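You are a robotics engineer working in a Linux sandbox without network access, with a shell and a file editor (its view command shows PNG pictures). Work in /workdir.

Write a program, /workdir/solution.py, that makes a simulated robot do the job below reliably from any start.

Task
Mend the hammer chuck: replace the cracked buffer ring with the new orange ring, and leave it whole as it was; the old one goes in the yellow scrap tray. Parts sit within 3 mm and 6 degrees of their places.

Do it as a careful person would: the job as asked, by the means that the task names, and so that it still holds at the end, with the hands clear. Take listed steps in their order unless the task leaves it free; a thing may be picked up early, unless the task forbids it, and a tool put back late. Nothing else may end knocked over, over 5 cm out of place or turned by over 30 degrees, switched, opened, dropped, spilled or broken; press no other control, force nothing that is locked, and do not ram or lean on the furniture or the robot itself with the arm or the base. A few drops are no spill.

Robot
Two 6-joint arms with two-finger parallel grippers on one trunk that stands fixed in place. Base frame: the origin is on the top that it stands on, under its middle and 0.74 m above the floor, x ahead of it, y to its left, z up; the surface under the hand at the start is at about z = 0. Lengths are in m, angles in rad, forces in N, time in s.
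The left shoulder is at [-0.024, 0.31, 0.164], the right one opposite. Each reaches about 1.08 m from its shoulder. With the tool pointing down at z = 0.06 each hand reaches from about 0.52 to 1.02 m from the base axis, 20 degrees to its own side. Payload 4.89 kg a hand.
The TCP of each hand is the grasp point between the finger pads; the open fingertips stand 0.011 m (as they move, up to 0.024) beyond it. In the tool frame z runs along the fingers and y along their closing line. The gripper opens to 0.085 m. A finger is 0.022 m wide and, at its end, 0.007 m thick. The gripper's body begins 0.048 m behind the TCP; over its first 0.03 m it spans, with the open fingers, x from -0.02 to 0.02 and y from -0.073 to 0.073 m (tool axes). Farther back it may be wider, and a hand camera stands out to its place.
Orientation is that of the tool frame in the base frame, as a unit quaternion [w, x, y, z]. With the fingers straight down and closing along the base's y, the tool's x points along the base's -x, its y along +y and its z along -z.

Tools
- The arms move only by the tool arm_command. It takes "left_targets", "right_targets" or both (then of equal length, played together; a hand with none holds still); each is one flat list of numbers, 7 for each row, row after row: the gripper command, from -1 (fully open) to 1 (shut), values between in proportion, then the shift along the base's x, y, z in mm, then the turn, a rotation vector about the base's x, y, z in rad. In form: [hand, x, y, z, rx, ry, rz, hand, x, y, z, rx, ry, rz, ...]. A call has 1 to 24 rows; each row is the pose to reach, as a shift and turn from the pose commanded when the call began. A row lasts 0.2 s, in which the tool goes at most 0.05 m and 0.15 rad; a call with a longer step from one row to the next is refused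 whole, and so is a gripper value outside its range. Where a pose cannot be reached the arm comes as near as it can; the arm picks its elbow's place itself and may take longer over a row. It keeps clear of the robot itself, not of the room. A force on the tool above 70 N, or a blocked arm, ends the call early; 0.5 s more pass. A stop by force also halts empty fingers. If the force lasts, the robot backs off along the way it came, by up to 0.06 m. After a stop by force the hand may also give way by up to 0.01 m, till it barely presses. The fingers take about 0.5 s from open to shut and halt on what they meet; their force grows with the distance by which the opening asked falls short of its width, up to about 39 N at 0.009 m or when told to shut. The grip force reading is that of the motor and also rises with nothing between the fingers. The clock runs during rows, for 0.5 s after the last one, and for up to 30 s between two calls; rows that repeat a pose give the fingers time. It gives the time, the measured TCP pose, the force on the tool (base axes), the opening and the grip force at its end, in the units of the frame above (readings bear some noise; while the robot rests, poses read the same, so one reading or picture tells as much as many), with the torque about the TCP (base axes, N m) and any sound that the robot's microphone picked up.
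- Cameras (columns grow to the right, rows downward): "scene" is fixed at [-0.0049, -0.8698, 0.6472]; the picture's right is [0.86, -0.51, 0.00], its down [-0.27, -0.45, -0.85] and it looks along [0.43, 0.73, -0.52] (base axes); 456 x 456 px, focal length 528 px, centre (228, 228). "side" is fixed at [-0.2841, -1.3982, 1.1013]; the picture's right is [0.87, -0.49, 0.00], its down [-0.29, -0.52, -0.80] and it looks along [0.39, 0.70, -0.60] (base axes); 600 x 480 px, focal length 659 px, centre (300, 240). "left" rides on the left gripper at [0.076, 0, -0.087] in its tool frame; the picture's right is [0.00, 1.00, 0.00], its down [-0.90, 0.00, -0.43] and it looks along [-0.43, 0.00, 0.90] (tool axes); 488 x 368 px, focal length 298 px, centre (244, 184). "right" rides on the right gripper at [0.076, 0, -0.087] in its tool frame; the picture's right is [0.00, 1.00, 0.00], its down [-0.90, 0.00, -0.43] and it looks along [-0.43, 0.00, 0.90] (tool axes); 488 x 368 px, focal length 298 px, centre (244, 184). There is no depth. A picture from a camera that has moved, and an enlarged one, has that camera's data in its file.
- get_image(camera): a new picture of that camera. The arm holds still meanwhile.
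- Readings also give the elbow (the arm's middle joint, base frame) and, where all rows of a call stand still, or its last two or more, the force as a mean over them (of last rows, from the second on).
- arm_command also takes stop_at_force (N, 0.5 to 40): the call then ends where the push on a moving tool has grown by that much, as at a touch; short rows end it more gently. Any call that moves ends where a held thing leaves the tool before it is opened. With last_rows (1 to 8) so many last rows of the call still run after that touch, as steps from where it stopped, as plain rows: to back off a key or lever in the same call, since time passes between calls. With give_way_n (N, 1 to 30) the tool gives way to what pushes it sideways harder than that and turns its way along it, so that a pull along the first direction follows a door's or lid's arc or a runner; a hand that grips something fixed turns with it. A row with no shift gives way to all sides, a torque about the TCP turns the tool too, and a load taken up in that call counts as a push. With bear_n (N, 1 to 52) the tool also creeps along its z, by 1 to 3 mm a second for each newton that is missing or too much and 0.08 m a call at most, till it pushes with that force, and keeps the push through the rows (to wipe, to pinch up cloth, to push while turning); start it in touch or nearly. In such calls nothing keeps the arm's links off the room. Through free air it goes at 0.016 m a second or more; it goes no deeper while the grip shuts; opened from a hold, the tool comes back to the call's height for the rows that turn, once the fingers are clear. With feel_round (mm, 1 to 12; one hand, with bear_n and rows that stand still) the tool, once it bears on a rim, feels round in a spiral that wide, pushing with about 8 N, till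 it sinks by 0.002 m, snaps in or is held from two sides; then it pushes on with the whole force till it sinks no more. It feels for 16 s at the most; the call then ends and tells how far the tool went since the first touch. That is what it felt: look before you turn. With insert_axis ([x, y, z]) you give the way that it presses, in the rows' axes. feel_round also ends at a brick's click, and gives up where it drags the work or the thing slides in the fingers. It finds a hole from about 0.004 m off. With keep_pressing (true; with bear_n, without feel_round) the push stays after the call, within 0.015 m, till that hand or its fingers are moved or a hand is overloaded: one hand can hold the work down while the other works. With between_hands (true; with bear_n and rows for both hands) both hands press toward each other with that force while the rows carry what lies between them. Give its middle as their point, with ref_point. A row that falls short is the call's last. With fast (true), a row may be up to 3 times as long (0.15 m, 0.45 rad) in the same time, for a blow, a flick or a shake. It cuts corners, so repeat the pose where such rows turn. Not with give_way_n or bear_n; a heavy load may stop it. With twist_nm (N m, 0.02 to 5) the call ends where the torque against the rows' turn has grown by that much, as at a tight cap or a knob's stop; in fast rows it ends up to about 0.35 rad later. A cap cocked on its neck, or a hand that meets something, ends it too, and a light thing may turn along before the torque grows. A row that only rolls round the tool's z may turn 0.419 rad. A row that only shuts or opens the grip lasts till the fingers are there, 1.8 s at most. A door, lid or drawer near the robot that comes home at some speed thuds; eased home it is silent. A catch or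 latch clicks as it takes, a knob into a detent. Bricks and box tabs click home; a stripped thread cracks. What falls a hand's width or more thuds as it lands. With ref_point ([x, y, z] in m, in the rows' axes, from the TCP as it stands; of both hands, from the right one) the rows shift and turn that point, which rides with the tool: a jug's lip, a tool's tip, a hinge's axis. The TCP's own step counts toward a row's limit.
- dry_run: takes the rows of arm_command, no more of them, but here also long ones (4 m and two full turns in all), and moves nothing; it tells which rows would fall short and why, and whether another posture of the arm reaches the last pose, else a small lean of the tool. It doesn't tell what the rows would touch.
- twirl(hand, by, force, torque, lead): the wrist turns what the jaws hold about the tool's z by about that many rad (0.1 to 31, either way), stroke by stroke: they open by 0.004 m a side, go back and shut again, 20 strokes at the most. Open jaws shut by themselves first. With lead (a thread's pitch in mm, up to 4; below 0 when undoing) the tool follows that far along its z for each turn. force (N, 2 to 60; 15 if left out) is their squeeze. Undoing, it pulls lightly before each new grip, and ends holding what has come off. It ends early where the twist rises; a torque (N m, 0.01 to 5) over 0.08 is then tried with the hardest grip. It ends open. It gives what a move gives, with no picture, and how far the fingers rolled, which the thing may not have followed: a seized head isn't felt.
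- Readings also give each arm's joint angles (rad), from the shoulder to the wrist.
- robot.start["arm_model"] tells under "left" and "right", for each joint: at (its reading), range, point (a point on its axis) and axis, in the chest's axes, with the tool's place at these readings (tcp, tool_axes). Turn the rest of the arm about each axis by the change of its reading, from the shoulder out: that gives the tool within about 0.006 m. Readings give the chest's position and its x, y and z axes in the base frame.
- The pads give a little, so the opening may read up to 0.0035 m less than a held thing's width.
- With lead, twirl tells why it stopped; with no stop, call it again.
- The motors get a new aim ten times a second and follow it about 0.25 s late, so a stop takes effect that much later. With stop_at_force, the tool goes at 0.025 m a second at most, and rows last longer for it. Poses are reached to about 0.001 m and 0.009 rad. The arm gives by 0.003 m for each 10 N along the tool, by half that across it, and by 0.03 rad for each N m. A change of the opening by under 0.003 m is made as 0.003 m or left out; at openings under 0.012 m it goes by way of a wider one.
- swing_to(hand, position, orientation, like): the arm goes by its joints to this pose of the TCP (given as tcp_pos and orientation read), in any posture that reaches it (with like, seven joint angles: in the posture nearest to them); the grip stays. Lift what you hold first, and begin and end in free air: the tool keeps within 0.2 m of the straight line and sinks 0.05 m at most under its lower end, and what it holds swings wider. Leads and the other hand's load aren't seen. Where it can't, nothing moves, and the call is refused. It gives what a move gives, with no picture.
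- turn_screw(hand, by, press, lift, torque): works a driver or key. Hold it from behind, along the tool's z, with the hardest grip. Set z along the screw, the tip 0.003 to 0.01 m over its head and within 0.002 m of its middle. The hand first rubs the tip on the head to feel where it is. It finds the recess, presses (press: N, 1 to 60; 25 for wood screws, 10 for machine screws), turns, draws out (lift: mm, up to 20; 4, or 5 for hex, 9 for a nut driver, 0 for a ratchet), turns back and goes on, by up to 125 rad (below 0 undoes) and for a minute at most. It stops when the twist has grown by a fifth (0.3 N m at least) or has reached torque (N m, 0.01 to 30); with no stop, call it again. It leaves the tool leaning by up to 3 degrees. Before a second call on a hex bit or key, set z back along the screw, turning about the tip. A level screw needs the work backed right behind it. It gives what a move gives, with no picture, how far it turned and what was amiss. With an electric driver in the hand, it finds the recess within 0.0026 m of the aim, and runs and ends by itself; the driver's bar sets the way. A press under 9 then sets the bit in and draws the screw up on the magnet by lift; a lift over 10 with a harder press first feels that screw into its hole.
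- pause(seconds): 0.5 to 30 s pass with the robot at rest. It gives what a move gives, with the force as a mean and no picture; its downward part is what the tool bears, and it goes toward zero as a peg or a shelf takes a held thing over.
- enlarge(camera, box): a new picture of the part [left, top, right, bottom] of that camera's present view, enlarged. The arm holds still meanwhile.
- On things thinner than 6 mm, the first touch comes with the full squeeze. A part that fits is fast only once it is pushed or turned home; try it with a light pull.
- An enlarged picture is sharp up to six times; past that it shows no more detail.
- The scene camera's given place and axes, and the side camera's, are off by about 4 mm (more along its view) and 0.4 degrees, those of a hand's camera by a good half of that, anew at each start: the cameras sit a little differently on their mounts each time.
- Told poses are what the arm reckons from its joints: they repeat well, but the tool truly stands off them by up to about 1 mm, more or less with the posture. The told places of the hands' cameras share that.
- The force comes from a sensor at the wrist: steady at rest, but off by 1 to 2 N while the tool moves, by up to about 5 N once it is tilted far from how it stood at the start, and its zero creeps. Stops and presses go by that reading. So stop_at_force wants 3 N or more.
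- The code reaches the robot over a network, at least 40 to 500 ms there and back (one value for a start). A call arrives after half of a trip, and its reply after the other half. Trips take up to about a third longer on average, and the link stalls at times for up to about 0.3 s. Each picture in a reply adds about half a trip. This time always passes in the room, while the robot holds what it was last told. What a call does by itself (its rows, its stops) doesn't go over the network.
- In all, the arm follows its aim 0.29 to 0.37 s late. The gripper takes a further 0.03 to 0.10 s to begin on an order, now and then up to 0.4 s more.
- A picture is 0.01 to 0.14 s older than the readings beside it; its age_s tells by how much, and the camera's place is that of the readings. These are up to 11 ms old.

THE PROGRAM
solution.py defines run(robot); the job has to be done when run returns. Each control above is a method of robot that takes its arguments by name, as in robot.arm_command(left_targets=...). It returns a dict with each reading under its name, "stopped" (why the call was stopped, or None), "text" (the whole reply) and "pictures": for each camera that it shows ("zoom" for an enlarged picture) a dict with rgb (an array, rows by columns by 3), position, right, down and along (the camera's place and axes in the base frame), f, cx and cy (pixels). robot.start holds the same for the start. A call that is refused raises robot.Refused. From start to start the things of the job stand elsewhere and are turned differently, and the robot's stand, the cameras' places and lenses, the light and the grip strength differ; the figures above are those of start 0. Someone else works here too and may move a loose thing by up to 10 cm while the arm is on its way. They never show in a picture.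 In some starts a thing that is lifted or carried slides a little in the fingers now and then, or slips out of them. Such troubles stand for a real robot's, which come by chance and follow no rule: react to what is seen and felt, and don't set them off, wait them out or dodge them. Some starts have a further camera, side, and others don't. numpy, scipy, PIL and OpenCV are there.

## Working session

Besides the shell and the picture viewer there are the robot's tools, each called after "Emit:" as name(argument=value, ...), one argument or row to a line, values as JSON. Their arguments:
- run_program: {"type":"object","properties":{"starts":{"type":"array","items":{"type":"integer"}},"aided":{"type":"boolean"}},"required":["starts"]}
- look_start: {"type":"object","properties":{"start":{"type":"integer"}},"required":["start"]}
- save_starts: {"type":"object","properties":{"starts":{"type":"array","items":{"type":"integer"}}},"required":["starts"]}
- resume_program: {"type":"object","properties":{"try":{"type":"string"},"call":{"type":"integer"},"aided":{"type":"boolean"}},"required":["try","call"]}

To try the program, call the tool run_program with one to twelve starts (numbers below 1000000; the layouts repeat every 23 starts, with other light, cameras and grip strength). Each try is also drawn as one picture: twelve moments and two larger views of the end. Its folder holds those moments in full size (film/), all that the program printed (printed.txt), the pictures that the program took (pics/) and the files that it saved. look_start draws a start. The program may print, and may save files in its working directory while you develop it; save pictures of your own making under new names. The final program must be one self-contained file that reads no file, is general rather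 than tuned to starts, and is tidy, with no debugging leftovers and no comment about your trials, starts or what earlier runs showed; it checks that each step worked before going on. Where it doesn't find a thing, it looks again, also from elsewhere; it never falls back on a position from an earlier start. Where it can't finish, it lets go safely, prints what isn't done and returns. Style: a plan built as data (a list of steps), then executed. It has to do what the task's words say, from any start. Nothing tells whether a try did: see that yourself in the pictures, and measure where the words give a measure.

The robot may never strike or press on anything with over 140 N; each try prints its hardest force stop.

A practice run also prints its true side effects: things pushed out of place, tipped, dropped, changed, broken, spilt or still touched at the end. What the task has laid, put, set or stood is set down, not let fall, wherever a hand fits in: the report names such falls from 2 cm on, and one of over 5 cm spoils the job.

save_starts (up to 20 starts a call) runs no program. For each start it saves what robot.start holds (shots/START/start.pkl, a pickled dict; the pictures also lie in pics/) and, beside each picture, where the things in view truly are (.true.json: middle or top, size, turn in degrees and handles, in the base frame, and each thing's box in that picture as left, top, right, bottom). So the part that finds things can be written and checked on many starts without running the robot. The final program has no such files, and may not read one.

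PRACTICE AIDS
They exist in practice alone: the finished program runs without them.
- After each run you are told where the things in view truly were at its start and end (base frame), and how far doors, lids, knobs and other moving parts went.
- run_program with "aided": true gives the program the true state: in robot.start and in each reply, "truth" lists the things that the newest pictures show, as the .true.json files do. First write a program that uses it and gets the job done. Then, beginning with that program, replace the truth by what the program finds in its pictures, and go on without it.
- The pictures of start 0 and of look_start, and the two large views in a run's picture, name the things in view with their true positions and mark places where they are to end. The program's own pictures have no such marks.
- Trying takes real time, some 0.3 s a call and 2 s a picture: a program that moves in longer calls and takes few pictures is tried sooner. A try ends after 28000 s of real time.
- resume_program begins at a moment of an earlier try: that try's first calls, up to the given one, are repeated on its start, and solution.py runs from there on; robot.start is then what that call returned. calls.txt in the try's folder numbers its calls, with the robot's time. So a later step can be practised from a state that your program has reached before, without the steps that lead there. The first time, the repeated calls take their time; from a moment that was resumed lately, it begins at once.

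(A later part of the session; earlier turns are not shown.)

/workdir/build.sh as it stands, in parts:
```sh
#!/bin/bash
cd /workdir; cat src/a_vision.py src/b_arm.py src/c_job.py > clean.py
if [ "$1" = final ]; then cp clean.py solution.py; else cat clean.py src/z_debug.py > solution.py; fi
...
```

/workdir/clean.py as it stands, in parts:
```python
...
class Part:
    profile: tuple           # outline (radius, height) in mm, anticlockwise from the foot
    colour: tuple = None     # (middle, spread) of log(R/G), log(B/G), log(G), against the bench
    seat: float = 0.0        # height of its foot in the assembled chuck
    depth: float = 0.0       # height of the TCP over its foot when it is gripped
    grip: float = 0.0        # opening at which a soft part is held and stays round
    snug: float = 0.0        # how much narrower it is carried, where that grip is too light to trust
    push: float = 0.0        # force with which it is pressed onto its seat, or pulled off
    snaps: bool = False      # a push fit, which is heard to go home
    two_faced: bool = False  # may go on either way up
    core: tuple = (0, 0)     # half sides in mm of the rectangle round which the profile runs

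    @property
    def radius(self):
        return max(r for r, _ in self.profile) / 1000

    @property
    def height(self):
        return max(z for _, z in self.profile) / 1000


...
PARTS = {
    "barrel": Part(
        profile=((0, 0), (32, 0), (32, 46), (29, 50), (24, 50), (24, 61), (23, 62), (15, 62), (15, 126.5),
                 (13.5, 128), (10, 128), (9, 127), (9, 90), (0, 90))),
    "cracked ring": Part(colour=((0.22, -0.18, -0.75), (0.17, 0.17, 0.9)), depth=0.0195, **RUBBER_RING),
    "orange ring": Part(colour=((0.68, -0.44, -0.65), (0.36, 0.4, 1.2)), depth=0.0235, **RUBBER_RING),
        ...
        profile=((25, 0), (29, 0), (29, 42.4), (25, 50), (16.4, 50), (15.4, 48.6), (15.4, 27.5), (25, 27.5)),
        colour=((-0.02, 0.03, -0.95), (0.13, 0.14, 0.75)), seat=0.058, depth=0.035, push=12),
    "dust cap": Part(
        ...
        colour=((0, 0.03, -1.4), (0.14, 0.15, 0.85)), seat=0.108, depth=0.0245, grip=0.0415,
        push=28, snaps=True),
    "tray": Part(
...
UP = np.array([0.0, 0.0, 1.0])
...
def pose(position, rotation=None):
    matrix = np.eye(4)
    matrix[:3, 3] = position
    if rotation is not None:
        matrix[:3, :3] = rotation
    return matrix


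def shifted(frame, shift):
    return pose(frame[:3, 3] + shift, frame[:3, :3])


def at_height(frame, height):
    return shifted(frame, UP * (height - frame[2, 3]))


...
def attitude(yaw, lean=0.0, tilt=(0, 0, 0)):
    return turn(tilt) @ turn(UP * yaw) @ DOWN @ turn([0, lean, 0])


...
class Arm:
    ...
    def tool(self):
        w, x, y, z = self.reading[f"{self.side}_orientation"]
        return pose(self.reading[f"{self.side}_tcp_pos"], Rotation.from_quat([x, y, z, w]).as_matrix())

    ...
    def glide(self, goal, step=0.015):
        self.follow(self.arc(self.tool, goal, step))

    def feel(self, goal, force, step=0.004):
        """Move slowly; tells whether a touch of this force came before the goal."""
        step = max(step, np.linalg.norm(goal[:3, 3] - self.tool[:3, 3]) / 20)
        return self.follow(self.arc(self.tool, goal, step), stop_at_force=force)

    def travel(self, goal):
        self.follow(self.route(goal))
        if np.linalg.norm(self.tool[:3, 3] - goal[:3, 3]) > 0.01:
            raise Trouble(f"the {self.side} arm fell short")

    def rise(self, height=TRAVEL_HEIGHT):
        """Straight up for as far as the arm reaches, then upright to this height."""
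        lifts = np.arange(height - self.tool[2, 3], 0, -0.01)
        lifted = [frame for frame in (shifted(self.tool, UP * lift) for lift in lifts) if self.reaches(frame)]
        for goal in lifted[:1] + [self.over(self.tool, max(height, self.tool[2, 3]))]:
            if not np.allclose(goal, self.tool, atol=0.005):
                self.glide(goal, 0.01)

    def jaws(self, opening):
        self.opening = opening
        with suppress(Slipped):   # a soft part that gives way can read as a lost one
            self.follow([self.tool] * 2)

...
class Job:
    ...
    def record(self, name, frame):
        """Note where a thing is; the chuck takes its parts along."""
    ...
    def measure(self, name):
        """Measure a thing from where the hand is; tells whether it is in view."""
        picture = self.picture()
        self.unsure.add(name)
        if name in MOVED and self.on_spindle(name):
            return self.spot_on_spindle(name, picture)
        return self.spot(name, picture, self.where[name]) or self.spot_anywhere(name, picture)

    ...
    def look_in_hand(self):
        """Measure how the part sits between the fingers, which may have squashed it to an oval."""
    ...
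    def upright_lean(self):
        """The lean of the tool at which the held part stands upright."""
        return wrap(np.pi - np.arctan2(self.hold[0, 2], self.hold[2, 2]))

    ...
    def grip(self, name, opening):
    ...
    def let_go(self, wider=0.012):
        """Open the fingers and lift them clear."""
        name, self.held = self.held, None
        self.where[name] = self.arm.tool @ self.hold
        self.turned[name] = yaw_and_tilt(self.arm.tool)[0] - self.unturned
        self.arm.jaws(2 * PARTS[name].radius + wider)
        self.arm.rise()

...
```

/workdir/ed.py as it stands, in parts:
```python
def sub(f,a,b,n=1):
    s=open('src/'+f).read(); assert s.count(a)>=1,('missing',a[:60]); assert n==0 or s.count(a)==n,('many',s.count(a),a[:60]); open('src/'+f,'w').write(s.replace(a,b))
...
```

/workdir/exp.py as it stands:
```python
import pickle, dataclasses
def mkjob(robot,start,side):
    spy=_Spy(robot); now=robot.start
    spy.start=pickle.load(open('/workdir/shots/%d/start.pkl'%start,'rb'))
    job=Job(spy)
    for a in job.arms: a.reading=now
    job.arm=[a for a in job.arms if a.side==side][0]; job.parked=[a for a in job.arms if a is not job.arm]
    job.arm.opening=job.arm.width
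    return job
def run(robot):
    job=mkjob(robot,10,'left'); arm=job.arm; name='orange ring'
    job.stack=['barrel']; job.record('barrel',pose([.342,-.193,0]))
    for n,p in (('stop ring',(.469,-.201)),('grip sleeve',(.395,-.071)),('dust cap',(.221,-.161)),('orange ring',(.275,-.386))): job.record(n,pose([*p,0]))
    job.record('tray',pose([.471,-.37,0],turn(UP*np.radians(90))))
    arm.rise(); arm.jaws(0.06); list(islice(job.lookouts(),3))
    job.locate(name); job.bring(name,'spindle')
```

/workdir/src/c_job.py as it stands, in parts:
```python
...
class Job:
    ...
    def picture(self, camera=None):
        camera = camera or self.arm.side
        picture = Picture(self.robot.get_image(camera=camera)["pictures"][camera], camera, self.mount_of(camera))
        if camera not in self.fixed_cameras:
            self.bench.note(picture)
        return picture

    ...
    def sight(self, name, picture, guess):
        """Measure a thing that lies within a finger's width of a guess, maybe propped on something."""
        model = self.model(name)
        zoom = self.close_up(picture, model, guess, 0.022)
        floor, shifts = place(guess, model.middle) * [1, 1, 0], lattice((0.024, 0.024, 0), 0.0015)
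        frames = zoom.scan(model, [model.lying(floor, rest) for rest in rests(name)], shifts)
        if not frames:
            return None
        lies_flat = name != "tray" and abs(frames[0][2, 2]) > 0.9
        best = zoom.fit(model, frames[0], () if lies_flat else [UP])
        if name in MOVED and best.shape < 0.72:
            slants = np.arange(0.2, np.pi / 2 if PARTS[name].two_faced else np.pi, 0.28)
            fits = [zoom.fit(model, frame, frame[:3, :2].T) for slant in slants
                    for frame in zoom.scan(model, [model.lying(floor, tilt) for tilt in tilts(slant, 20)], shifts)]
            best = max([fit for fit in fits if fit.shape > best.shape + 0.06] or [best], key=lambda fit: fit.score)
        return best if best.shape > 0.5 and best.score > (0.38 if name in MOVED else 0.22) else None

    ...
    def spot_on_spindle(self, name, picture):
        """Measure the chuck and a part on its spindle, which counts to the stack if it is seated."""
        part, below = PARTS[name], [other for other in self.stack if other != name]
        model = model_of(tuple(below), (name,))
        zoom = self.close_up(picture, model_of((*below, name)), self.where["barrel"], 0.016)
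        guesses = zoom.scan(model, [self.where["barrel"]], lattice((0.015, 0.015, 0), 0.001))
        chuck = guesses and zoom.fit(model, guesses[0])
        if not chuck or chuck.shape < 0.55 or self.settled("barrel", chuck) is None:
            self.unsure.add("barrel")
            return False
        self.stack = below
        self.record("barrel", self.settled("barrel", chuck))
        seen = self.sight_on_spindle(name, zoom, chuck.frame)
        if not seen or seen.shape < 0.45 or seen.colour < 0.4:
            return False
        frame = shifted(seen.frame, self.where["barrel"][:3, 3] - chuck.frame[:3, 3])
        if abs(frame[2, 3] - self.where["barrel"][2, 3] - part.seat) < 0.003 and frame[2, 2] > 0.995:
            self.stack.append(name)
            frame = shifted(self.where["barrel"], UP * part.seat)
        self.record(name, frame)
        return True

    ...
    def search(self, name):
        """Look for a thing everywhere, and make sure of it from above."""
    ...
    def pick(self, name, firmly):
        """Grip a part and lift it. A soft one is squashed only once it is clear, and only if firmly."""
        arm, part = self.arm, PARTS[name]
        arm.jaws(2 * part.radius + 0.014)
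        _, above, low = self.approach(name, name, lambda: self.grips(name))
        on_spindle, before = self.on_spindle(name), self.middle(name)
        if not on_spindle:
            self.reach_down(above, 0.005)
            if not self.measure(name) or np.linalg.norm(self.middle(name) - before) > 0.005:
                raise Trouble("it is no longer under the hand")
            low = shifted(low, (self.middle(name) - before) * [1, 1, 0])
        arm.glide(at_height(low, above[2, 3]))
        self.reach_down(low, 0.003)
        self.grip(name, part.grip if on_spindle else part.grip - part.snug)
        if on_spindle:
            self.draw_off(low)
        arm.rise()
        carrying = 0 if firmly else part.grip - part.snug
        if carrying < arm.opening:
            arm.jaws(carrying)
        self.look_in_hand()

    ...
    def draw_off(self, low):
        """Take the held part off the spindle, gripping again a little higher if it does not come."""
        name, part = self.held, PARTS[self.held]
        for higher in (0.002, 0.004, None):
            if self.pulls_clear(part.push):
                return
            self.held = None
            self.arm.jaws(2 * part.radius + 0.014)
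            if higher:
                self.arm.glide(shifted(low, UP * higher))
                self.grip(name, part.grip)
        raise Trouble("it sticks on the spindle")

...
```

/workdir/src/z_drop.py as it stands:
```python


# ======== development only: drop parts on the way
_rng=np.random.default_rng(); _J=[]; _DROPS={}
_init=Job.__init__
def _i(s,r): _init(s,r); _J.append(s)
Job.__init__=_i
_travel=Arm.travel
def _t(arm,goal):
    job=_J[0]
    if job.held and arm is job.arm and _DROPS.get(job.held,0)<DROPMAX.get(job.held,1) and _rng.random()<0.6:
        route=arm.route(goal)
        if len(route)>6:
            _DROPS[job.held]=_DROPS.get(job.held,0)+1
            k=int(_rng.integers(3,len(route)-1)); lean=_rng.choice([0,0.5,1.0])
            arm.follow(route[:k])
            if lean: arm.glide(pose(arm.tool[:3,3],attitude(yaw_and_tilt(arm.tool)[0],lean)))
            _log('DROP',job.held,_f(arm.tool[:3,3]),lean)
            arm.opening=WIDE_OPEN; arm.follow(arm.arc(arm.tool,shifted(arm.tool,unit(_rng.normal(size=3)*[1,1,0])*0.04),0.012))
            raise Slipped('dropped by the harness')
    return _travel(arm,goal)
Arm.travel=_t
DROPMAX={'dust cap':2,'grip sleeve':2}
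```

```bash
cd /workdir && n=$(grep -n "fingers are empty" runs/036_start32/log.txt | head -1 | cut -d: -f1); sed -n $((n-8)),$((n+75))p runs/036_start32/log.txt | grep -vE "^fit|get_image|enlarge|take_over" | cut -c1-170 | head -50
```

```text
spot_on_spindle ['cracked ring'] True (400.5 -203.4 69.0) az1.00 ERR(-0.5 -1.4 0.0) tilt0 2 0.2s
   #122 t194 l (400.9 -203.7 190.5) F [-0.3, -0.1, 0.0] w61.9 gf0.1   
   #123 t199 l (400.4 -203.5 81.5) F [-0.7, -0.2, 0.3] w61.9 gf0.1 {'stop_at_force': 7}  
   #124 t201 l (400.9 -203.5 81.8) F [1.7, -0.4, 0.6] w47.5 gf2.2   
   #125 t206 l (399.9 -203.1 189.6) F [-0.3, -0.2, -0.5] w46.8 gf0.1 {'stop_at_force': 8}  
   #126 t208 l (400.2 -202.9 190.2) F [0.1, -0.1, -0.5] w46.8 gf0.1   
   #127 t209 l (400.2 -202.9 190.1) F [-0.2, -0.2, -0.5] w0.0 gf19.5   
look_in_hand [] TROUBLE the fingers are empty
pick ['cracked ring'] TROUBLE the fingers are empty
   #128 t211 l (400.2 -202.9 190.1) F [0.0, 0.0, -0.8] w0.0 gf20.1   
   #129 t213 l (400.2 -202.9 190.0) F [0.0, -0.1, -0.5] w60.0 gf0.1   
spot_on_spindle ['cracked ring'] True (399.9 -203.4 69.0) az1.00 ERR(-2.1 -1.4 0.0) tilt0 2 0.2s
   #132 t215 l (400.1 -202.9 190.0) F [-0.1, -0.1, -0.4] w63.1 gf0.0   
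choose ['cracked ring'] (399.9 -203.4 81.5) yaw 1.57 tilt (0.0 -0.0 0.0) 0.0s
   #134 t217 l (400.1 -202.9 190.0) F [0.1, -0.2, -0.4] w63.1 gf0.0   
spot_on_spindle ['cracked ring'] True (399.9 -203.4 69.0) az1.00 ERR(-2.1 -1.4 0.0) tilt0 2 0.2s
   #137 t219 l (400.2 -204.5 189.9) F [0.0, 0.1, -0.6] w63.1 gf0.2   
   #138 t224 l (399.1 -202.9 81.8) F [0.0, -0.2, 0.4] w63.1 gf0.1 {'stop_at_force': 7}  
   #139 t226 l (400.3 -202.7 82.3) F [2.2, -0.4, 0.5] w47.5 gf1.7   
   #140 t231 l (399.3 -203.0 189.5) F [-0.6, -0.7, -0.8] w47.3 gf0.0 {'stop_at_force': 8}  
   #141 t232 l (399.5 -203.0 189.4) F [-0.4, -0.4, -0.5] w47.3 gf0.0   
   #142 t234 l (399.5 -203.1 189.4) F [-0.4, -0.5, -0.7] w0.0 gf19.7   
look_in_hand [] TROUBLE the fingers are empty
pick ['cracked ring'] TROUBLE the fingers are empty
   #143 t235 l (399.4 -203.1 189.4) F [-0.1, -0.3, -0.9] w0.0 gf19.1   
   #144 t237 l (399.4 -203.1 189.3) F [-0.3, -0.3, -0.8] w60.0 gf0.0   
spot_on_spindle ['cracked ring'] True (399.7 -203.2 73.2) az1.00 ERR(-1.3 -1.2 0.2) tilt5 1 0.2s
   #147 t239 l (399.4 -203.1 189.3) F [-0.3, -0.4, -0.8] w62.8 gf0.0   
choose ['cracked ring'] (399.7 -203.2 85.7) yaw 1.57 tilt (0.0 -0.0 0.0) 0.0s
   #149 t241 l (399.3 -203.1 190.5) F [-0.4, -0.4, -0.8] w62.8 gf0.1   
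spot_on_spindle ['cracked ring'] True (399.9 -203.2 73.2) az1.00 ERR(-1.1 -1.2 0.2) tilt5 1 0.2s
   #152 t243 l (400.9 -202.8 190.0) F [-0.4, -0.2, -0.9] w62.8 gf0.2   
   #153 t248 l (400.0 -203.6 85.2) F [-0.5, -0.4, 0.1] w62.8 gf0.1 {'stop_at_force': 7}  
   #154 t250 l (400.3 -203.6 85.3) F [1.0, -0.1, 0.2] w47.5 gf0.8   
   #155 t255 l (399.4 -203.7 190.1) F [-0.5, -0.3, -0.6] w46.8 gf0.1 {'stop_at_force': 8}  
   #156 t257 l (399.4 -203.7 190.0) F [-0.4, -0.3, -0.5] w0.0 gf19.7   
look_in_hand [] TROUBLE the fingers are empty
pick ['cracked ring'] TROUBLE the fingers are empty
   #157 t258 l (399.4 -203.7 190.0) F [-0.5, -0.4, -0.5] w0.0 gf19.3   
   #158 t260 l (399.4 -203.7 189.9) F [-0.4, -0.2, -0.4] w60.0 gf0.1   
spot_on_spindle ['cracked ring'] True (399.3 -203.3 80.2) az1.00 ERR(-0.7 -1.3 0.2) tilt5 1 0.2s
   #161 t262 l (399.4 -203.7 189.9) F [-0.4, -0.5, -0.5] w63.1 gf0.0   
choose ['cracked ring'] (399.3 -203.3 92.7) yaw 1.57 tilt (0.0 -0.0 0.0) 0.0s
   #163 t264 l (399.7 -203.0 190.6) F [-0.5, -0.4, -0.3] w63.1 gf0.1   
spot_on_spindle ['cracked ring'] True (399.0 -203.3 80.5) az1.00 ERR(-1.0 -1.3 0.5) tilt5 1 0.2s
   #166 t266 l (399.1 -203.7 189.8) F [0.1, -0.1, -0.4] w63.1 gf0.0   
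   #167 t271 l (398.8 -203.3 93.4) F [-0.2, -0.7, 0.1] w63.1 gf0.0 {'stop_at_force': 7}  
   #168 t273 l (399.2 -203.3 93.4) F [2.1, -0.4, 0.0] w47.5 gf1.3   
   #169 t278 l (398.0 -203.1 189.2) F [-0.4, -0.3, -0.7] w47.3 gf0.1 {'stop_at_force': 8}  
   #170 t279 l (398.2 -203.1 190.6) F [-0.3, 0.1, -0.6] w47.3 gf0.0   
```

```bash
cd /workdir && for s in 45 40; do echo == $s; grep -E "^(spot |DROP|choose|search)|TROUBLE" runs/036_start$s/log.txt | grep -v "^pick" | sed 's/\[.dust cap.\]//' | cut -c1-110 | head -48; done
```

```text
== 45
choose  (419.7 -120.7 132.5) yaw 0.00 tilt (0.0 -0.0 0.0) 0.0s
choose  (426.6 -115.0 132.5) yaw 0.00 tilt (0.0 -0.0 0.0) 0.0s
choose  (426.7 -114.9 132.5) yaw 1.57 tilt (0.0 -0.0 0.0) 0.0s
choose  (304.9 -74.0 24.7) yaw 1.57 tilt (-1.1 -0.0 0.0) 0.0s
DROP dust cap (361.9 -71.6 190.2) 0.5
set_aside [] TROUBLE dropped by the harness
spot  False (363.5 -32.2 177.5) az1.00 ERR(1029.5 -25.2 895.5) tilt90 4 0.1s
choose  (593.5 -142.9 36.1) yaw -1.90 tilt (-29.3 10.0 0.0) 0.1s
spot  False (590.8 -150.9 22.0) az0.00 ERR(1256.8 -143.9 740.0) tilt90 4 2.7s
spot  False (590.8 -150.9 22.0) az0.00 ERR(1256.8 -143.9 740.0) tilt90 4 2.5s
choose  (595.5 -141.7 36.1) yaw -1.88 tilt (-29.4 9.6 0.0) 0.0s
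spot  False (592.9 -149.8 22.0) az0.00 ERR(1258.9 -142.8 740.0) tilt90 4 2.6s
choose  TROUBLE the left hand finds no way to get there
spot  True (430.6 -302.8 25.0) az0.41 ERR(1096.6 -295.8 743.0) tilt90 4 7.3s
spot  True (431.6 -300.1 25.0) az0.41 ERR(1097.6 -293.1 743.0) tilt90 4 6.1s
spot  True (458.8 -268.0 40.5) az0.00 ERR(1124.8 -261.0 758.5) tilt90 4 6.8s
choose  (452.0 -262.9 54.7) yaw -0.64 tilt (-18.4 -24.9 0.0) 0.0s
spot  False (458.8 -268.0 40.5) az0.00 ERR(1124.8 -261.0 758.5) tilt90 4 1.8s
choose  TROUBLE the left hand finds no way to get there
spot  True (527.5 -436.0 22.0) az0.00 ERR(1193.5 -429.0 740.0) tilt90 4 6.1s
choose  (520.6 -440.8 36.1) yaw 0.60 tilt (17.6 -25.5 0.0) 0.0s
spot  False (527.5 -436.0 22.0) az0.00 ERR(1193.5 -429.0 740.0) tilt90 4 0.1s
spot  False (527.5 -436.0 22.0) az0.00 ERR(1193.5 -429.0 740.0) tilt90 4 0.1s
choose  (614.0 -274.1 36.1) yaw 2.49 tilt (18.7 24.6 -0.0) 0.0s
spot  False (607.3 -269.0 22.0) az0.00 ERR(1273.3 -262.0 740.0) tilt90 4 2.2s
choose  (594.6 -98.7 44.8) yaw 0.35 tilt (-20.8 56.5 0.0) 0.0s
spot  False (581.1 -103.7 36.6) az0.00 ERR(1247.1 -96.7 754.6) tilt90 4 1.5s
spot  False (581.1 -103.7 36.6) az0.00 ERR(1247.1 -96.7 754.6) tilt90 4 1.3s
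choose  (424.6 -113.9 124.2) yaw -0.39 tilt (0.0 -0.0 0.0) 0.0s
choose  (421.4 -115.1 128.7) yaw 3.06 tilt (0.0 -0.0 0.0) 0.0s
choose  (417.3 -116.8 115.1) yaw 0.57 tilt (0.0 -0.0 0.0) 0.0s
choose  (430.9 -110.8 115.5) yaw -1.04 tilt (0.0 -0.0 0.0) 0.0s
choose  (429.9 -125.2 115.5) yaw -1.17 tilt (0.0 -0.0 0.0) 0.0s
choose  (423.2 -107.7 140.1) yaw -1.35 tilt (0.0 -0.0 0.0) 0.0s
choose  (424.9 -113.7 127.4) yaw -0.87 tilt (0.0 -0.0 0.0) 0.0s
choose  (433.3 -123.2 115.3) yaw -0.63 tilt (0.0 -0.0 0.0) 0.0s
choose  (416.7 -109.0 146.1) yaw -0.71 tilt (0.0 -0.0 0.0) 0.0s
choose  (429.0 -117.2 118.7) yaw -1.12 tilt (0.0 -0.0 0.0) 0.0s
choose  (420.3 -104.5 146.1) yaw -0.90 tilt (0.0 -0.0 0.0) 0.0s
choose  (424.5 -116.1 124.0) yaw -0.29 tilt (0.0 -0.0 0.0) 0.0s
choose  (431.1 -115.9 116.4) yaw 0.56 tilt (0.0 -0.0 0.0) 0.0s
choose  (432.8 -110.3 121.0) yaw 0.61 tilt (0.0 -0.0 0.0) 0.0s
choose  (435.0 -108.9 111.0) yaw 0.68 tilt (0.0 -0.0 0.0) 0.0s
choose  (428.8 -114.2 119.1) yaw 1.77 tilt (0.0 -0.0 0.0) 0.0s
choose  (428.5 -115.8 125.9) yaw 2.59 tilt (0.0 -0.0 0.0) 0.0s
choose  (416.7 -118.5 139.7) yaw 0.25 tilt (0.0 -0.0 0.0) 0.0s
choose  (433.4 -113.9 114.3) yaw 0.10 tilt (0.0 -0.0 0.0) 0.0s
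choose  (426.8 -114.4 127.7) yaw 0.44 tilt (0.0 -0.0 0.0) 0.0s
== 40
choose  (401.2 -362.7 132.5) yaw 0.00 tilt (0.0 -0.0 0.0) 0.0s
choose  (408.4 -356.3 132.5) yaw 0.00 tilt (0.0 -0.0 0.0) 0.0s
choose  (408.4 -356.2 132.5) yaw 1.31 tilt (0.0 -0.0 0.0) 0.0s
choose  (448.8 -234.6 25.4) yaw 0.26 tilt (-0.3 1.0 0.0) 0.0s
DROP dust cap (441.2 -312.0 190.1) 0.5
set_aside [] TROUBLE dropped by the harness
spot  False (408.5 -333.5 176.9) az1.00 ERR(66.5 -366.5 164.9) tilt180 4 3.5s
choose  (430.5 -123.2 36.1) yaw -0.32 tilt (-9.7 -29.4 0.0) 0.0s
spot  False (438.6 -125.9 22.0) az0.00 ERR(96.6 -158.9 10.0) tilt180 4 0.1s
choose  (518.5 -275.4 54.3) yaw 0.69 tilt (0.0 -0.0 0.0) 0.0s
spot  False (518.5 -275.4 37.8) az-0.00 ERR(176.5 -308.4 25.8) tilt180 4 2.5s
spot  False (518.5 -275.4 37.8) az-0.00 ERR(176.5 -308.4 25.8) tilt180 4 2.5s
choose  (575.9 -103.6 36.1) yaw -0.57 tilt (-16.8 -26.0 0.0) 0.0s
spot  False (583.0 -108.2 22.0) az0.00 ERR(241.0 -141.2 10.0) tilt180 4 3.7s
spot  False (583.0 -108.2 22.0) az0.00 ERR(241.0 -141.2 10.0) tilt180 4 4.0s
choose  (566.7 -396.8 33.9) yaw 0.98 tilt (-36.3 24.1 0.0) 0.0s
spot  False (560.4 -406.3 22.0) az0.00 ERR(218.4 -439.3 10.0) tilt180 4 0.1s
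choose  (545.0 -105.2 40.9) yaw -0.59 tilt (-8.0 -12.0 0.0) 0.0s
spot  False (548.4 -107.5 24.9) az0.37 ERR(206.4 -140.5 12.9) tilt180 4 2.9s
choose  TROUBLE the left hand finds no way to get there
spot  False (593.0 -440.7 23.1) az0.11 ERR(251.0 -473.7 11.1) tilt180 4 6.9s
choose  (567.7 -397.6 33.9) yaw 0.98 tilt (-36.2 24.4 0.0) 0.0s
spot  False (561.3 -407.0 22.0) az0.00 ERR(219.3 -440.0 10.0) tilt180 4 0.1s
choose  (526.7 -115.4 36.1) yaw -0.28 tilt (-8.7 -29.7 0.0) 0.0s
spot  False (534.9 -117.8 22.0) az0.00 ERR(192.9 -150.8 10.0) tilt180 4 2.1s
spot  False (534.9 -117.8 22.0) az0.00 ERR(192.9 -150.8 10.0) tilt180 4 1.2s
choose  (602.8 -461.7 41.4) yaw -2.57 tilt (-3.3 5.1 0.0) 0.1s
spot  False (601.3 -462.6 25.0) az0.42 ERR(259.3 -495.6 13.0) tilt180 4 0.1s
choose  (561.3 -621.4 30.2) yaw -0.61 tilt (34.4 49.3 -0.0) 0.0s
spot  False (549.6 -613.2 22.0) az0.00 ERR(207.6 -646.2 10.0) tilt180 4 0.1s
spot  False (549.6 -613.2 22.0) az0.00 ERR(207.6 -646.2 10.0) tilt180 4 0.1s
choose  (407.5 -357.0 122.7) yaw -0.69 tilt (0.0 -0.0 0.0) 0.0s
choose  (404.8 -358.8 125.5) yaw 0.03 tilt (0.0 -0.0 0.0) 0.0s
choose  (407.7 -357.8 123.9) yaw -0.22 tilt (0.0 -0.0 0.0) 0.0s
choose  (406.6 -354.7 123.3) yaw -0.56 tilt (0.0 -0.0 0.0) 0.0s
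choose  (415.8 -362.8 113.4) yaw -0.81 tilt (0.0 -0.0 0.0) 0.0s
choose  (408.3 -356.3 125.6) yaw -0.59 tilt (0.0 -0.0 0.0) 0.0s
choose  (415.1 -362.4 114.1) yaw -0.86 tilt (0.0 -0.0 0.0) 0.0s
choose  (399.4 -346.1 147.2) yaw -0.78 tilt (0.0 -0.0 0.0) 0.0s
choose  (406.4 -358.0 122.9) yaw 0.09 tilt (0.0 -0.0 0.0) 0.0s
choose  (406.3 -354.3 124.6) yaw -0.32 tilt (0.0 -0.0 0.0) 0.0s
choose  (410.2 -356.0 119.2) yaw -1.02 tilt (0.0 -0.0 0.0) 0.0s
choose  (402.4 -346.8 140.7) yaw -1.11 tilt (0.0 -0.0 0.0) 0.0s
choose  (405.3 -358.2 122.2) yaw -0.06 tilt (0.0 -0.0 0.0) 0.0s
choose  (406.3 -354.8 124.9) yaw -0.52 tilt (0.0 -0.0 0.0) 0.0s
choose  (416.8 -361.3 115.1) yaw -0.38 tilt (0.0 -0.0 0.0) 0.0s
choose  (398.1 -350.7 144.5) yaw -0.84 tilt (0.0 -0.0 0.0) 0.0s
choose  (410.3 -355.8 119.2) yaw -0.96 tilt (0.0 -0.0 0.0) 0.0s
```

```bash
cd /workdir && python3 - <<'E'
import re
for s in (40,45):
    L=open(f'runs/036_start{s}/log.txt').read().split('\n'); out=[]
    k=[i for i,l in enumerate(L) if l.startswith('DROP')][0]
    for i,l in enumerate(L[k:],k):
        if l.startswith('spot_on_spindle') and 'True' in l:
            j=i-1; f=[]
            while L[j].startswith('fit'):
                m=re.search(r'shape ([\d.-]+) col ([\d.]+) az([\d.-]+)',L[j]); f.append('%s/%s/%s'%m.groups()); j-=1
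            out.append(' '.join(f[::-1]))
    print(s,len(out)); print('\n'.join(out[:7]))
    f=[(float(m[2])*float(m[3]),m[1],m[2],m[3],m[4]) for l in L[k:] for m in [re.match(r'fit \[\] \((.*?)\) shape ([\d.-]+) col ([\d.]+) az([\d.-]+)',l)] if m and float(m[1].split()[2])>8 or m and abs(float(m[4]))<.99]
    f=[x for x in f if float(x[1].split()[2])<80]
    seen=[]
    for x in sorted(f,reverse=True):
        p=tuple(round(float(v)/30) for v in x[1].split()[:2])
        if p not in seen: seen.append(p); print('  %.2f'%x[0],*x[1:])
        if len(seen)>9: break
E
n=$(grep -n "^DROP" runs/036_start32/log.txt | head -1 | cut -d: -f1); sed -n "$n,\$p" runs/036_start32/log.txt | grep -vE "^fit|get_image|enlarge|take_over" | cut -c1-260 | head -20
```

```text
40 36
0.71/1.00/1.000 0.47/0.63/1.000 0.56/0.63/0.966 0.49/0.72/0.987
0.75/1.00/1.000 0.44/0.41/1.000 0.53/0.43/0.992 0.43/0.51/0.971
0.71/1.00/1.000 0.47/0.74/1.000 0.55/0.71/0.975 0.52/0.79/0.991
0.71/1.00/1.000 0.47/0.55/1.000 0.49/0.59/0.998 0.49/0.64/0.986
0.76/1.00/1.000 0.45/0.47/1.000 0.52/0.48/0.973 0.42/0.55/0.946
0.74/1.00/1.000 0.48/0.53/1.000 0.47/0.52/0.999 0.46/0.63/0.940
0.75/1.00/1.000 0.46/0.50/1.000 0.48/0.49/1.000 0.46/0.60/0.942
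  0.59 539.2 -607.3 20.8 0.62 0.95 0.000
  0.51 582.7 -447.9 19.0 0.53 0.97 0.107
  0.51 434.5 -468.9 22.6 0.52 0.98 -0.011
  0.51 545.6 -136.3 26.2 0.55 0.92 0.373
  0.50 523.9 -80.7 30.0 0.51 0.98 -0.370
  0.50 423.9 -103.4 26.6 0.51 0.98 -0.346
  0.49 449.6 -131.0 23.2 0.57 0.86 0.000
  0.49 524.8 -73.4 24.7 0.50 0.98 -0.371
  0.49 604.8 -470.9 -0.8 0.52 0.94 0.423
  0.49 425.0 -444.0 20.3 0.58 0.84 -0.013
45 25
0.74/1.00/1.000 0.47/0.59/1.000 0.52/0.60/0.963 0.49/0.67/0.988
0.76/1.00/1.000 0.43/0.48/1.000 0.49/0.50/0.965 0.46/0.53/0.986
0.75/1.00/1.000 0.45/0.53/1.000 0.55/0.49/0.980 0.40/0.65/0.911
0.77/1.00/1.000 0.47/0.67/1.000 0.53/0.66/0.981 0.50/0.71/0.998
0.75/1.00/1.000 0.44/0.50/1.000 0.50/0.48/0.966 0.44/0.62/0.956
0.72/1.00/1.000 0.44/0.57/1.000 0.47/0.57/0.999 0.46/0.64/0.976
0.80/1.00/1.000 0.45/0.45/1.000 0.51/0.46/0.972 0.48/0.49/0.993
  0.52 410.7 -288.7 21.8 0.53 0.98 -0.380
  0.52 541.3 -454.5 17.3 0.56 0.92 0.426
  0.51 587.8 -137.3 20.8 0.55 0.93 0.004
  0.51 438.7 -220.7 25.7 0.55 0.92 0.007
  0.50 414.1 -279.1 22.7 0.51 0.99 -0.378
  0.50 584.0 -136.0 23.2 0.55 0.91 0.004
  0.50 445.3 -301.1 25.9 0.58 0.86 0.410
  0.49 444.1 -282.6 15.6 0.54 0.91 0.007
  0.48 471.5 -248.3 35.5 0.51 0.94 0.000
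  0.47 476.0 -278.5 23.2 0.52 0.90 0.004
DROP grip sleeve (396.9 -196.1 190.9) 0.5
   #296 t479 l (359.0 -181.8 190.5) F [-1.6, 0.2, -0.7] w85.2 gf0.0   
slide_on [] TROUBLE dropped by the harness
   #297 t481 l (359.7 -182.2 190.6) F [-0.4, -0.6, -0.3] w85.2 gf0.0   
   #298 t483 l (359.6 -182.2 190.4) F [-0.4, -0.7, -0.4] w0.0 gf20.5   
   #299 t485 l (359.6 -182.2 190.3) F [-0.4, -0.3, -0.4] w70.3 gf0.1   
spot ['grip sleeve'] False (359.4 -181.5 181.0) az1.00 ERR(-216.6 -292.5 152.0) tilt91 3 3.0s
   #305 t511 l (359.6 -182.2 190.3) F [-0.3, -0.6, -0.4] w70.3 gf0.0   
choose ['grip sleeve'] (344.1 -395.2 45.4) yaw -0.32 tilt (0.0 -0.0 0.0) 0.0s
   #307 t516 l (343.9 -394.7 190.3) F [-0.2, 0.4, -0.2] w73.6 gf0.0   
spot ['grip sleeve'] False (344.1 -395.2 28.9) az0.00 ERR(-231.9 -506.2 -0.1) tilt91 3 0.0s
choose ['grip sleeve'] (597.5 -381.4 48.8) yaw 3.14 tilt (-0.2 -35.3 0.0) 0.0s
   #314 t546 l (518.8 -313.8 189.9) F [-0.1, -0.3, -0.3] w73.6 gf0.1   
   #315 t548 l (541.6 -298.4 190.5) F [-0.4, -0.1, -0.3] w73.6 gf0.1   
spot ['grip sleeve'] False (607.0 -381.4 35.3) az-0.71 ERR(31.0 -492.4 6.3) tilt91 3 3.9s
choose ['grip sleeve'] TROUBLE the left hand finds no way to get there
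pick ['grip sleeve'] TROUBLE the left hand finds no way to get there
spot ['grip sleeve'] True (391.6 -173.8 28.9) az0.00 ERR(-184.4 -284.8 -0.1) tilt91 3 6.6s
spot ['grip sleeve'] True (391.2 -173.7 28.9) az0.00 ERR(-184.8 -284.7 -0.1) tilt91 3 6.6s
spot ['grip sleeve'] True (391.0 -173.6 28.9) az0.00 ERR(-185.0 -284.6 -0.1) tilt91 3 6.4s
```

```bash
cd /workdir && cat > stats2.py <<'E'
import re,glob,sys,numpy as np,collections
D=collections.defaultdict(list)
for d in sorted(sum([glob.glob('runs/%s_*'%r) for r in sys.argv[1:]],[])):
    try: L=open(d+'/log.txt').read().split('\n')
    except: continue
    for i,l in enumerate(L):
        m=re.match(r"(spot|spot_on_spindle) \['(.*?)'\] True \((.*?)\) az([\d.-]+) ERR\((.*?)\) tilt(\d+)",l)
        if not m or np.abs(np.array(m[5].split(),float)).max()>8: continue
        j=i-1; f=[]
        while L[j].startswith('fit'):
            q=re.search(r'shape ([\d.-]+) col ([\d.]+) az([\d.-]+)',L[j]); f.append(tuple(map(float,q.groups()))); j-=1
        f=f[::-1]
        if not f: continue
        if m[1]!='spot': D[('chuck under',m[2])].append((f[0][0],f[0][1],d)); f=f[1:]
        b=max(f,key=lambda x:x[0]*x[1]); D[(m[1],m[2])].append((b[0],b[1],d))
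for k,v in sorted(D.items()):
    s=np.array([x[0] for x in v]); c=np.array([x[1] for x in v])
    print(k,len(v),'shape',np.percentile(s,[0,2,10,50]).round(2),'col',np.percentile(c,[0,2,50]).round(2),'score',np.percentile(s*c,[0,2,10]).round(2),v[(s*c).argmin()][2][5:])
E
python3 stats2.py 026 032 033 034 035 036
```

```text
('chuck under', 'cracked ring') 34 shape [0.72 0.72 0.73 0.78] col [1. 1. 1.] score [0.72 0.72 0.73] 036_start32
('chuck under', 'dust cap') 88 shape [0.63 0.65 0.68 0.73] col [1. 1. 1.] score [0.63 0.65 0.68] 036_start40
('chuck under', 'grip sleeve') 44 shape [0.72 0.72 0.73 0.78] col [1. 1. 1.] score [0.72 0.72 0.73] 032_start17
('chuck under', 'orange ring') 25 shape [0.63 0.64 0.77 0.81] col [1. 1. 1.] score [0.63 0.64 0.77] 026_start2
('chuck under', 'stop ring') 53 shape [0.75 0.75 0.76 0.79] col [1. 1. 1.] score [0.75 0.75 0.76] 026_start5
('spot', 'barrel') 95 shape [0.66 0.72 0.73 0.8 ] col [0.57 0.62 0.91] score [0.49 0.52 0.58] 026_start6
('spot', 'cracked ring') 23 shape [0.73 0.73 0.74 0.77] col [0.54 0.54 0.68] score [0.4  0.41 0.45] 033_start21
('spot', 'dust cap') 71 shape [0.68 0.7  0.75 0.81] col [0.88 0.93 0.98] score [0.67 0.69 0.73] 032_start14
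('spot', 'grip sleeve') 69 shape [0.75 0.79 0.82 0.86] col [0.84 0.84 0.94] score [0.71 0.74 0.77] 032_start13
('spot', 'orange ring') 88 shape [0.88 0.89 0.9  0.93] col [0.72 0.73 0.84] score [0.65 0.66 0.72] 032_start13
('spot', 'stop ring') 72 shape [0.9  0.9  0.93 0.94] col [0.45 0.7  0.8 ] score [0.42 0.65 0.7 ] 033_start2
('spot', 'tray') 57 shape [0.73 0.78 0.82 0.89] col [0.78 0.81 0.9 ] score [0.65 0.69 0.71] 026_start1
('spot_on_spindle', 'cracked ring') 34 shape [0.62 0.63 0.65 0.75] col [0.84 0.85 0.92] score [0.59 0.6  0.62] 026_start5
('spot_on_spindle', 'dust cap') 88 shape [0.64 0.7  0.73 0.79] col [0.93 0.94 0.99] score [0.62 0.67 0.72] 032_start16
('spot_on_spindle', 'grip sleeve') 44 shape [0.63 0.64 0.72 0.82] col [0.76 0.79 0.94] score [0.58 0.61 0.65] 026_start5
('spot_on_spindle', 'orange ring') 25 shape [0.83 0.84 0.85 0.88] col [0.79 0.79 0.86] score [0.7  0.7  0.71] 033_start11
('spot_on_spindle', 'stop ring') 53 shape [0.82 0.85 0.88 0.91] col [0.61 0.7  0.77] score [0.56 0.61 0.64] 032_start11
```

```bash
cd /workdir && python3 - <<'E'
s=open('exp.py').read()
s=s[:s.index('def run(robot):')]+'''def run(robot):
    job=mkjob(robot,9,'left'); arm=job.arm; name='cracked ring'
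    job.stack=['barrel','cracked ring']; job.record('barrel',pose([.4005,-.2034,0]))
    arm.mount=np.eye(4)
    for ask in (46.8,46.0,45.2,44.4,43.0):
      for off in (0,-1.2,1.2):
        job.unsure.clear()
        arm.jaws(0.062); arm.travel(pose([*job.where['barrel'][:2,3],0.19],attitude(1.57))); job.measure(name)
        if name not in job.stack:
            low=pose(job.where[name][:3,3]+UP*0.0195,attitude(1.57)); arm.feel(low,7); arm.jaws(0.046); arm.feel(at_height(low,0.079),8); arm.jaws(0.062); arm.rise(); job.measure(name)
        low=pose(job.where[name][:3,3]+UP*0.0195+[off/1000,0,0],attitude(1.57))
        arm.glide(at_height(low,0.19)); arm.feel(low,7,0.003); f0=np.array(arm.reading['left_force'])
        job.grip(name,ask/1000); f1=np.array(arm.reading['left_force'])-f0; gf=arm.reading['left_grip_force']; w=arm.width
        try: st=arm.feel(shifted(arm.tool,UP*0.035),9)
        except Slipped: st='slip'
        fz=arm.reading['left_force'][2]-f0[2]; z=arm.tool[2,3]
        try: job.look_in_hand(); h='hold %.1f lean %.0f'%(1000*job.hold[2,3],np.degrees(job.upright_lean()))
        except Trouble: h='LOST'
        print('ask',ask,'off',off,'Fx %.1f gf %.1f w %.1f'%(f1[0],gf,1000*w),'stop',st,'z %.0f Fz %.1f'%(1000*z,fz),h)
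        try: arm.feel(shifted(low,-UP*0.003),8)
        except Slipped: pass
        job.let_go()
'''
open('exp.py','w').write(s)
E
cat clean.py src/z_debug.py exp.py > solution.py; grep -E "^fit" runs/036_start32/log.txt | tail -3;  grep -B14 "True (391.2 -173.7" runs/036_start32/log.txt | grep ^fit | sort -k7 | awk '{print $7,$9,$10}' | sort -r | head -3
```

```text
fit [] (387.8 -163.1 56.5) shape 0.18 col 0.91 az-0.768 0.1s
fit [] (392.8 -166.1 56.2) shape 0.20 col 0.94 az-0.921 0.1s
fit [] (399.4 -172.3 56.1) shape 0.19 col 0.89 az-0.991 0.1s
0.53 0.98 az0.000
0.51 0.92 az0.004
0.33 0.75 az-0.522
```

Emit:
resume_program(
  try="036_start32",
  call=122,
  aided=true,
)

```text
start 32: the program ran to its end; ended at 581 s after 209 calls; force stops 0; side effects: none; picture: runs/037_start32/film.png
truly, at the start (base frame, m): hammer nose barrel middle [0.402, -0.203, 0.064], turned -131.0 degrees; orange ring middle [0.278, -0.335, 0.007], turned -141.0 degrees; grey grip sleeve middle [0.402, -0.203, 0.083], turned -131.0 degrees; black dust cap middle [0.402, -0.203, 0.12], turned -131.0 degrees; scrap tray top [0.471, -0.37, 0.004], turned -90.0 degrees; gearbox end cover middle [0.503, -0.6, 0.008], turned -90.0 degrees; short bronze ring gear middle [0.416, -0.6, 0.007], turned -90.0 degrees; yellow scrap tray middle [0.471, -0.37, 0.015], turned -90.0 degrees; tall black ring gear middle [0.326, -0.6, 0.01], turned -90.0 degrees; upper drill shell middle [0.392, 0.118, 0.012], turned -90.0 degrees; large ball bearing middle [0.426, -0.73, 0.005], turned -90.0 degrees; hammer chuck leaflet middle [0.644, -0.255, 0.133], turned -90.0 degrees; gearbox housing middle [0.336, -0.72, 0.038], turned -90.0 degrees; drill battery middle [0.259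, 0.165, 0.024], turned -90.0 degrees; mixer gearbox leaflet middle [0.648, -0.845, 0.133], turned -90.0 degrees; grey terminal block middle [0.491, 0.215, 0.015], turned -90.0 degrees
truly, at the end (base frame, m): hammer nose barrel middle [0.391, -0.202, 0.064], turned -131.0 degrees; orange ring middle [0.278, -0.335, 0.007], turned -141.0 degrees; bronze stop ring middle [0.276, -0.229, 0.005], turned -131.0 degrees; grey grip sleeve middle [0.466, -0.084, 0.025], turned -116.0 degrees; black dust cap middle [0.311, -0.114, 0.012], turned -131.0 degrees; cracked buffer ring middle [0.391, -0.202, 0.069], turned -130.0 degrees; scrap tray top [0.471, -0.37, 0.004], turned -90.0 degrees; yellow scrap tray middle [0.471, -0.37, 0.015], turned -90.0 degrees; hammer chuck leaflet middle [0.644, -0.255, 0.133], turned -90.0 degrees; upper drill shell middle [0.392, 0.118, 0.012], turned -90.0 degrees; drill battery middle [0.259, 0.165, 0.024], turned -90.0 degrees; short bronze ring gear middle [0.416, -0.6, 0.007], turned -90.0 degrees; tall black ring gear middle [0.326, -0.6, 0.01], turned -90.0 degrees
ask 46.8 off 0 Fx 1.9 gf 1.8 w 48.0 stop False z 116 Fz -0.9 hold 18.6 lean -0
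ask 46.8 off -1.2 Fx 3.0 gf 1.3 w 47.5 stop False z 116 Fz -0.7 LOST
ask 46.8 off 1.2 Fx -0.3 gf 1.1 w 47.5 stop False z 117 Fz -0.8 hold 17.4 lean -2
ask 46.0 off 0 Fx 0.5 gf 3.4 w 47.5 stop False z 117 Fz -1.0 hold 15.8 lean 2
ask 46.0 off -1.2 Fx 3.2 gf 3.3 w 47.5 stop False z 117 Fz -0.8 LOST
ask 46.0 off 1.2 Fx 0.1 gf 4.5 w 47.5 stop False z 116 Fz -1.0 LOST
ask 45.2 off 0 Fx 3.3 gf 7.3 w 47.5 stop False z 116 Fz -0.3 LOST
ask 45.2 off -1.2 Fx 3.7 gf 8.1 w 47.5 stop False z 116 Fz -1.5 hold 15.3 lean 2
ask 45.2 off 1.2 Fx -0.4 gf 6.7 w 47.5 stop False z 116 Fz -1.0 LOST
ask 44.4 off 0 Fx 1.0 gf 9.5 w 47.5 stop False z 116 Fz -0.9 LOST
ask 44.4 off -1.2 Fx 2.8 gf 9.5 w 47.5 stop False z 116 Fz -0.9 LOST
ask 44.4 off 1.2 Fx 1.3 gf 19.1 w 47.5 stop False z 116 Fz -1.2 LOST
ask 43.0 off 0 Fx 0.8 gf 14.0 w 47.5 stop False z 116 Fz -1.1 LOST
ask 43.0 off -1.2 Fx 0.4 gf 14.0 w 47.5 stop False z 116 Fz -1.0 hold 16.8 lean 0
ask 43.0 off 1.2 Fx 0.1 gf 15.0 w 47.5 stop False z 116 Fz -0.8 hold 15.6 lean 0
```

```bash
cd /workdir && grep -A6 "stop_at_force': 9" runs/037_start32/log.txt | grep -E "stop_at_force': 9|^fit|look_in" | cut -c1-120 | awk '/stop_at/{print; n=0; next} {n++; if(n<2) print}' | head -40
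```

```text
   #8 t209 l (401.1 -203.9 116.3) F [-0.4, -0.2, -0.5] w47.5 gf1.5 {'stop_at_force': 9}  
fit [] (400.2 -206.1 97.8) shape 0.50 col 0.56 az1.000 0.1s
   #21 t233 l (399.8 -203.9 116.1) F [-0.3, -0.5, -0.7] w46.8 gf0.0 {'stop_at_force': 9}  
fit [] (398.9 -203.4 94.1) shape 0.19 col 0.18 az1.000 0.1s
   #36 t259 l (400.9 -204.0 116.6) F [-0.3, -0.3, -0.8] w47.5 gf0.9 {'stop_at_force': 9}  
fit [] (400.2 -205.8 99.2) shape 0.53 col 0.57 az1.000 0.1s
   #49 t283 l (399.7 -203.9 116.7) F [0.3, -0.7, -0.8] w47.5 gf3.4 {'stop_at_force': 9}  
fit [] (399.1 -205.3 100.9) shape 0.51 col 0.59 az1.000 0.1s
   #63 t309 l (397.8 -204.6 116.6) F [0.2, 0.0, -0.7] w47.5 gf2.5 {'stop_at_force': 9}  
fit [] (397.0 -206.0 98.4) shape 0.45 col 0.59 az0.999 0.1s
   #77 t336 l (398.1 -203.1 115.7) F [-0.4, 0.0, -1.1] w47.5 gf4.8 {'stop_at_force': 9}  
fit [] (397.2 -204.7 100.8) shape 0.49 col 0.58 az1.000 0.1s
   #91 t362 l (396.5 -204.1 116.2) F [-0.4, -0.6, -0.3] w47.5 gf7.1 {'stop_at_force': 9}  
fit [] (395.4 -205.3 100.3) shape 0.46 col 0.56 az1.000 0.1s
   #105 t388 l (394.6 -202.9 115.9) F [-0.2, 0.1, -1.3] w47.5 gf6.6 {'stop_at_force': 9}  
fit [] (394.0 -205.0 100.7) shape 0.52 col 0.56 az1.000 0.1s
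   #118 t412 l (395.2 -203.8 115.8) F [-0.3, -0.1, -1.1] w47.5 gf6.6 {'stop_at_force': 9}  
fit [] (394.4 -205.8 100.4) shape 0.48 col 0.57 az1.000 0.1s
   #132 t438 l (394.5 -203.2 116.5) F [-0.1, -0.1, -0.7] w47.5 gf8.9 {'stop_at_force': 9}  
fit [] (393.7 -205.7 98.5) shape 0.45 col 0.58 az0.997 0.1s
   #146 t464 l (392.9 -203.7 116.0) F [-0.4, 0.0, -0.6] w47.5 gf9.3 {'stop_at_force': 9}  
fit [] (391.9 -205.3 100.1) shape 0.49 col 0.56 az1.000 0.1s
   #160 t490 l (393.0 -203.2 116.0) F [0.2, 0.2, -0.7] w47.5 gf9.8 {'stop_at_force': 9}  
fit [] (391.8 -204.7 100.5) shape 0.49 col 0.55 az1.000 0.1s
   #174 t517 l (392.4 -203.8 116.2) F [0.0, 0.2, -1.1] w47.5 gf14.0 {'stop_at_force': 9}  
fit [] (391.4 -205.3 100.0) shape 0.47 col 0.54 az1.000 0.1s
   #189 t544 l (390.5 -203.3 116.1) F [-0.1, 0.0, -0.7] w47.5 gf14.1 {'stop_at_force': 9}  
fit [] (389.7 -205.0 99.4) shape 0.48 col 0.54 az1.000 0.1s
   #203 t570 l (390.5 -203.4 116.2) F [-0.1, -0.1, -0.6] w47.5 gf15.2 {'stop_at_force': 9}  
fit [] (389.7 -205.5 100.6) shape 0.51 col 0.53 az1.000 0.1s
```

```bash
cd /workdir && cat > e43.py <<'E'
from ed import *
sub('a_vision.py','''    core: tuple = (0, 0) ''','''    drab: bool = False       # has the colour of shadows and clutter, so its edges must fit the better
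    core: tuple = (0, 0) ''')
sub('a_vision.py','seat=0.058, depth=0.035, push=12),','seat=0.058, depth=0.035, push=12, drab=True),')
sub('a_vision.py','push=28, snaps=True),','push=28, snaps=True, drab=True),')
sub('c_job.py','''        return best if best.shape > 0.5 and best.score''','''        least = 0.62 if PARTS[name].drab and picture.camera not in self.fixed_cameras else 0.5
        return best if best.shape > least and best.score''')
sub('c_job.py','''seen.shape < 0.45 or seen.colour < 0.4:''','''seen.shape < 0.45 or seen.colour < 0.4 or part.drab and seen.score < 0.47:''')
sub('c_job.py','''        self.grip(name, part.grip if on_spindle else part.grip - part.snug)
''','''        self.grip(name, part.grip - part.snug * (0.5 if on_spindle else 1))
''')
sub('c_job.py','''        name, part = self.held, PARTS[self.held]
        for higher in''','''        name, part, opening = self.held, PARTS[self.held], self.arm.opening
        for higher in''')
sub('c_job.py','''                self.grip(name, part.grip)
        raise''','''                self.grip(name, opening)
        raise''')
E
python3 e43.py && ./build.sh && cat clean.py src/z_debug.py src/z_drop.py > solution.py
```

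```text
1389 solution.py
```

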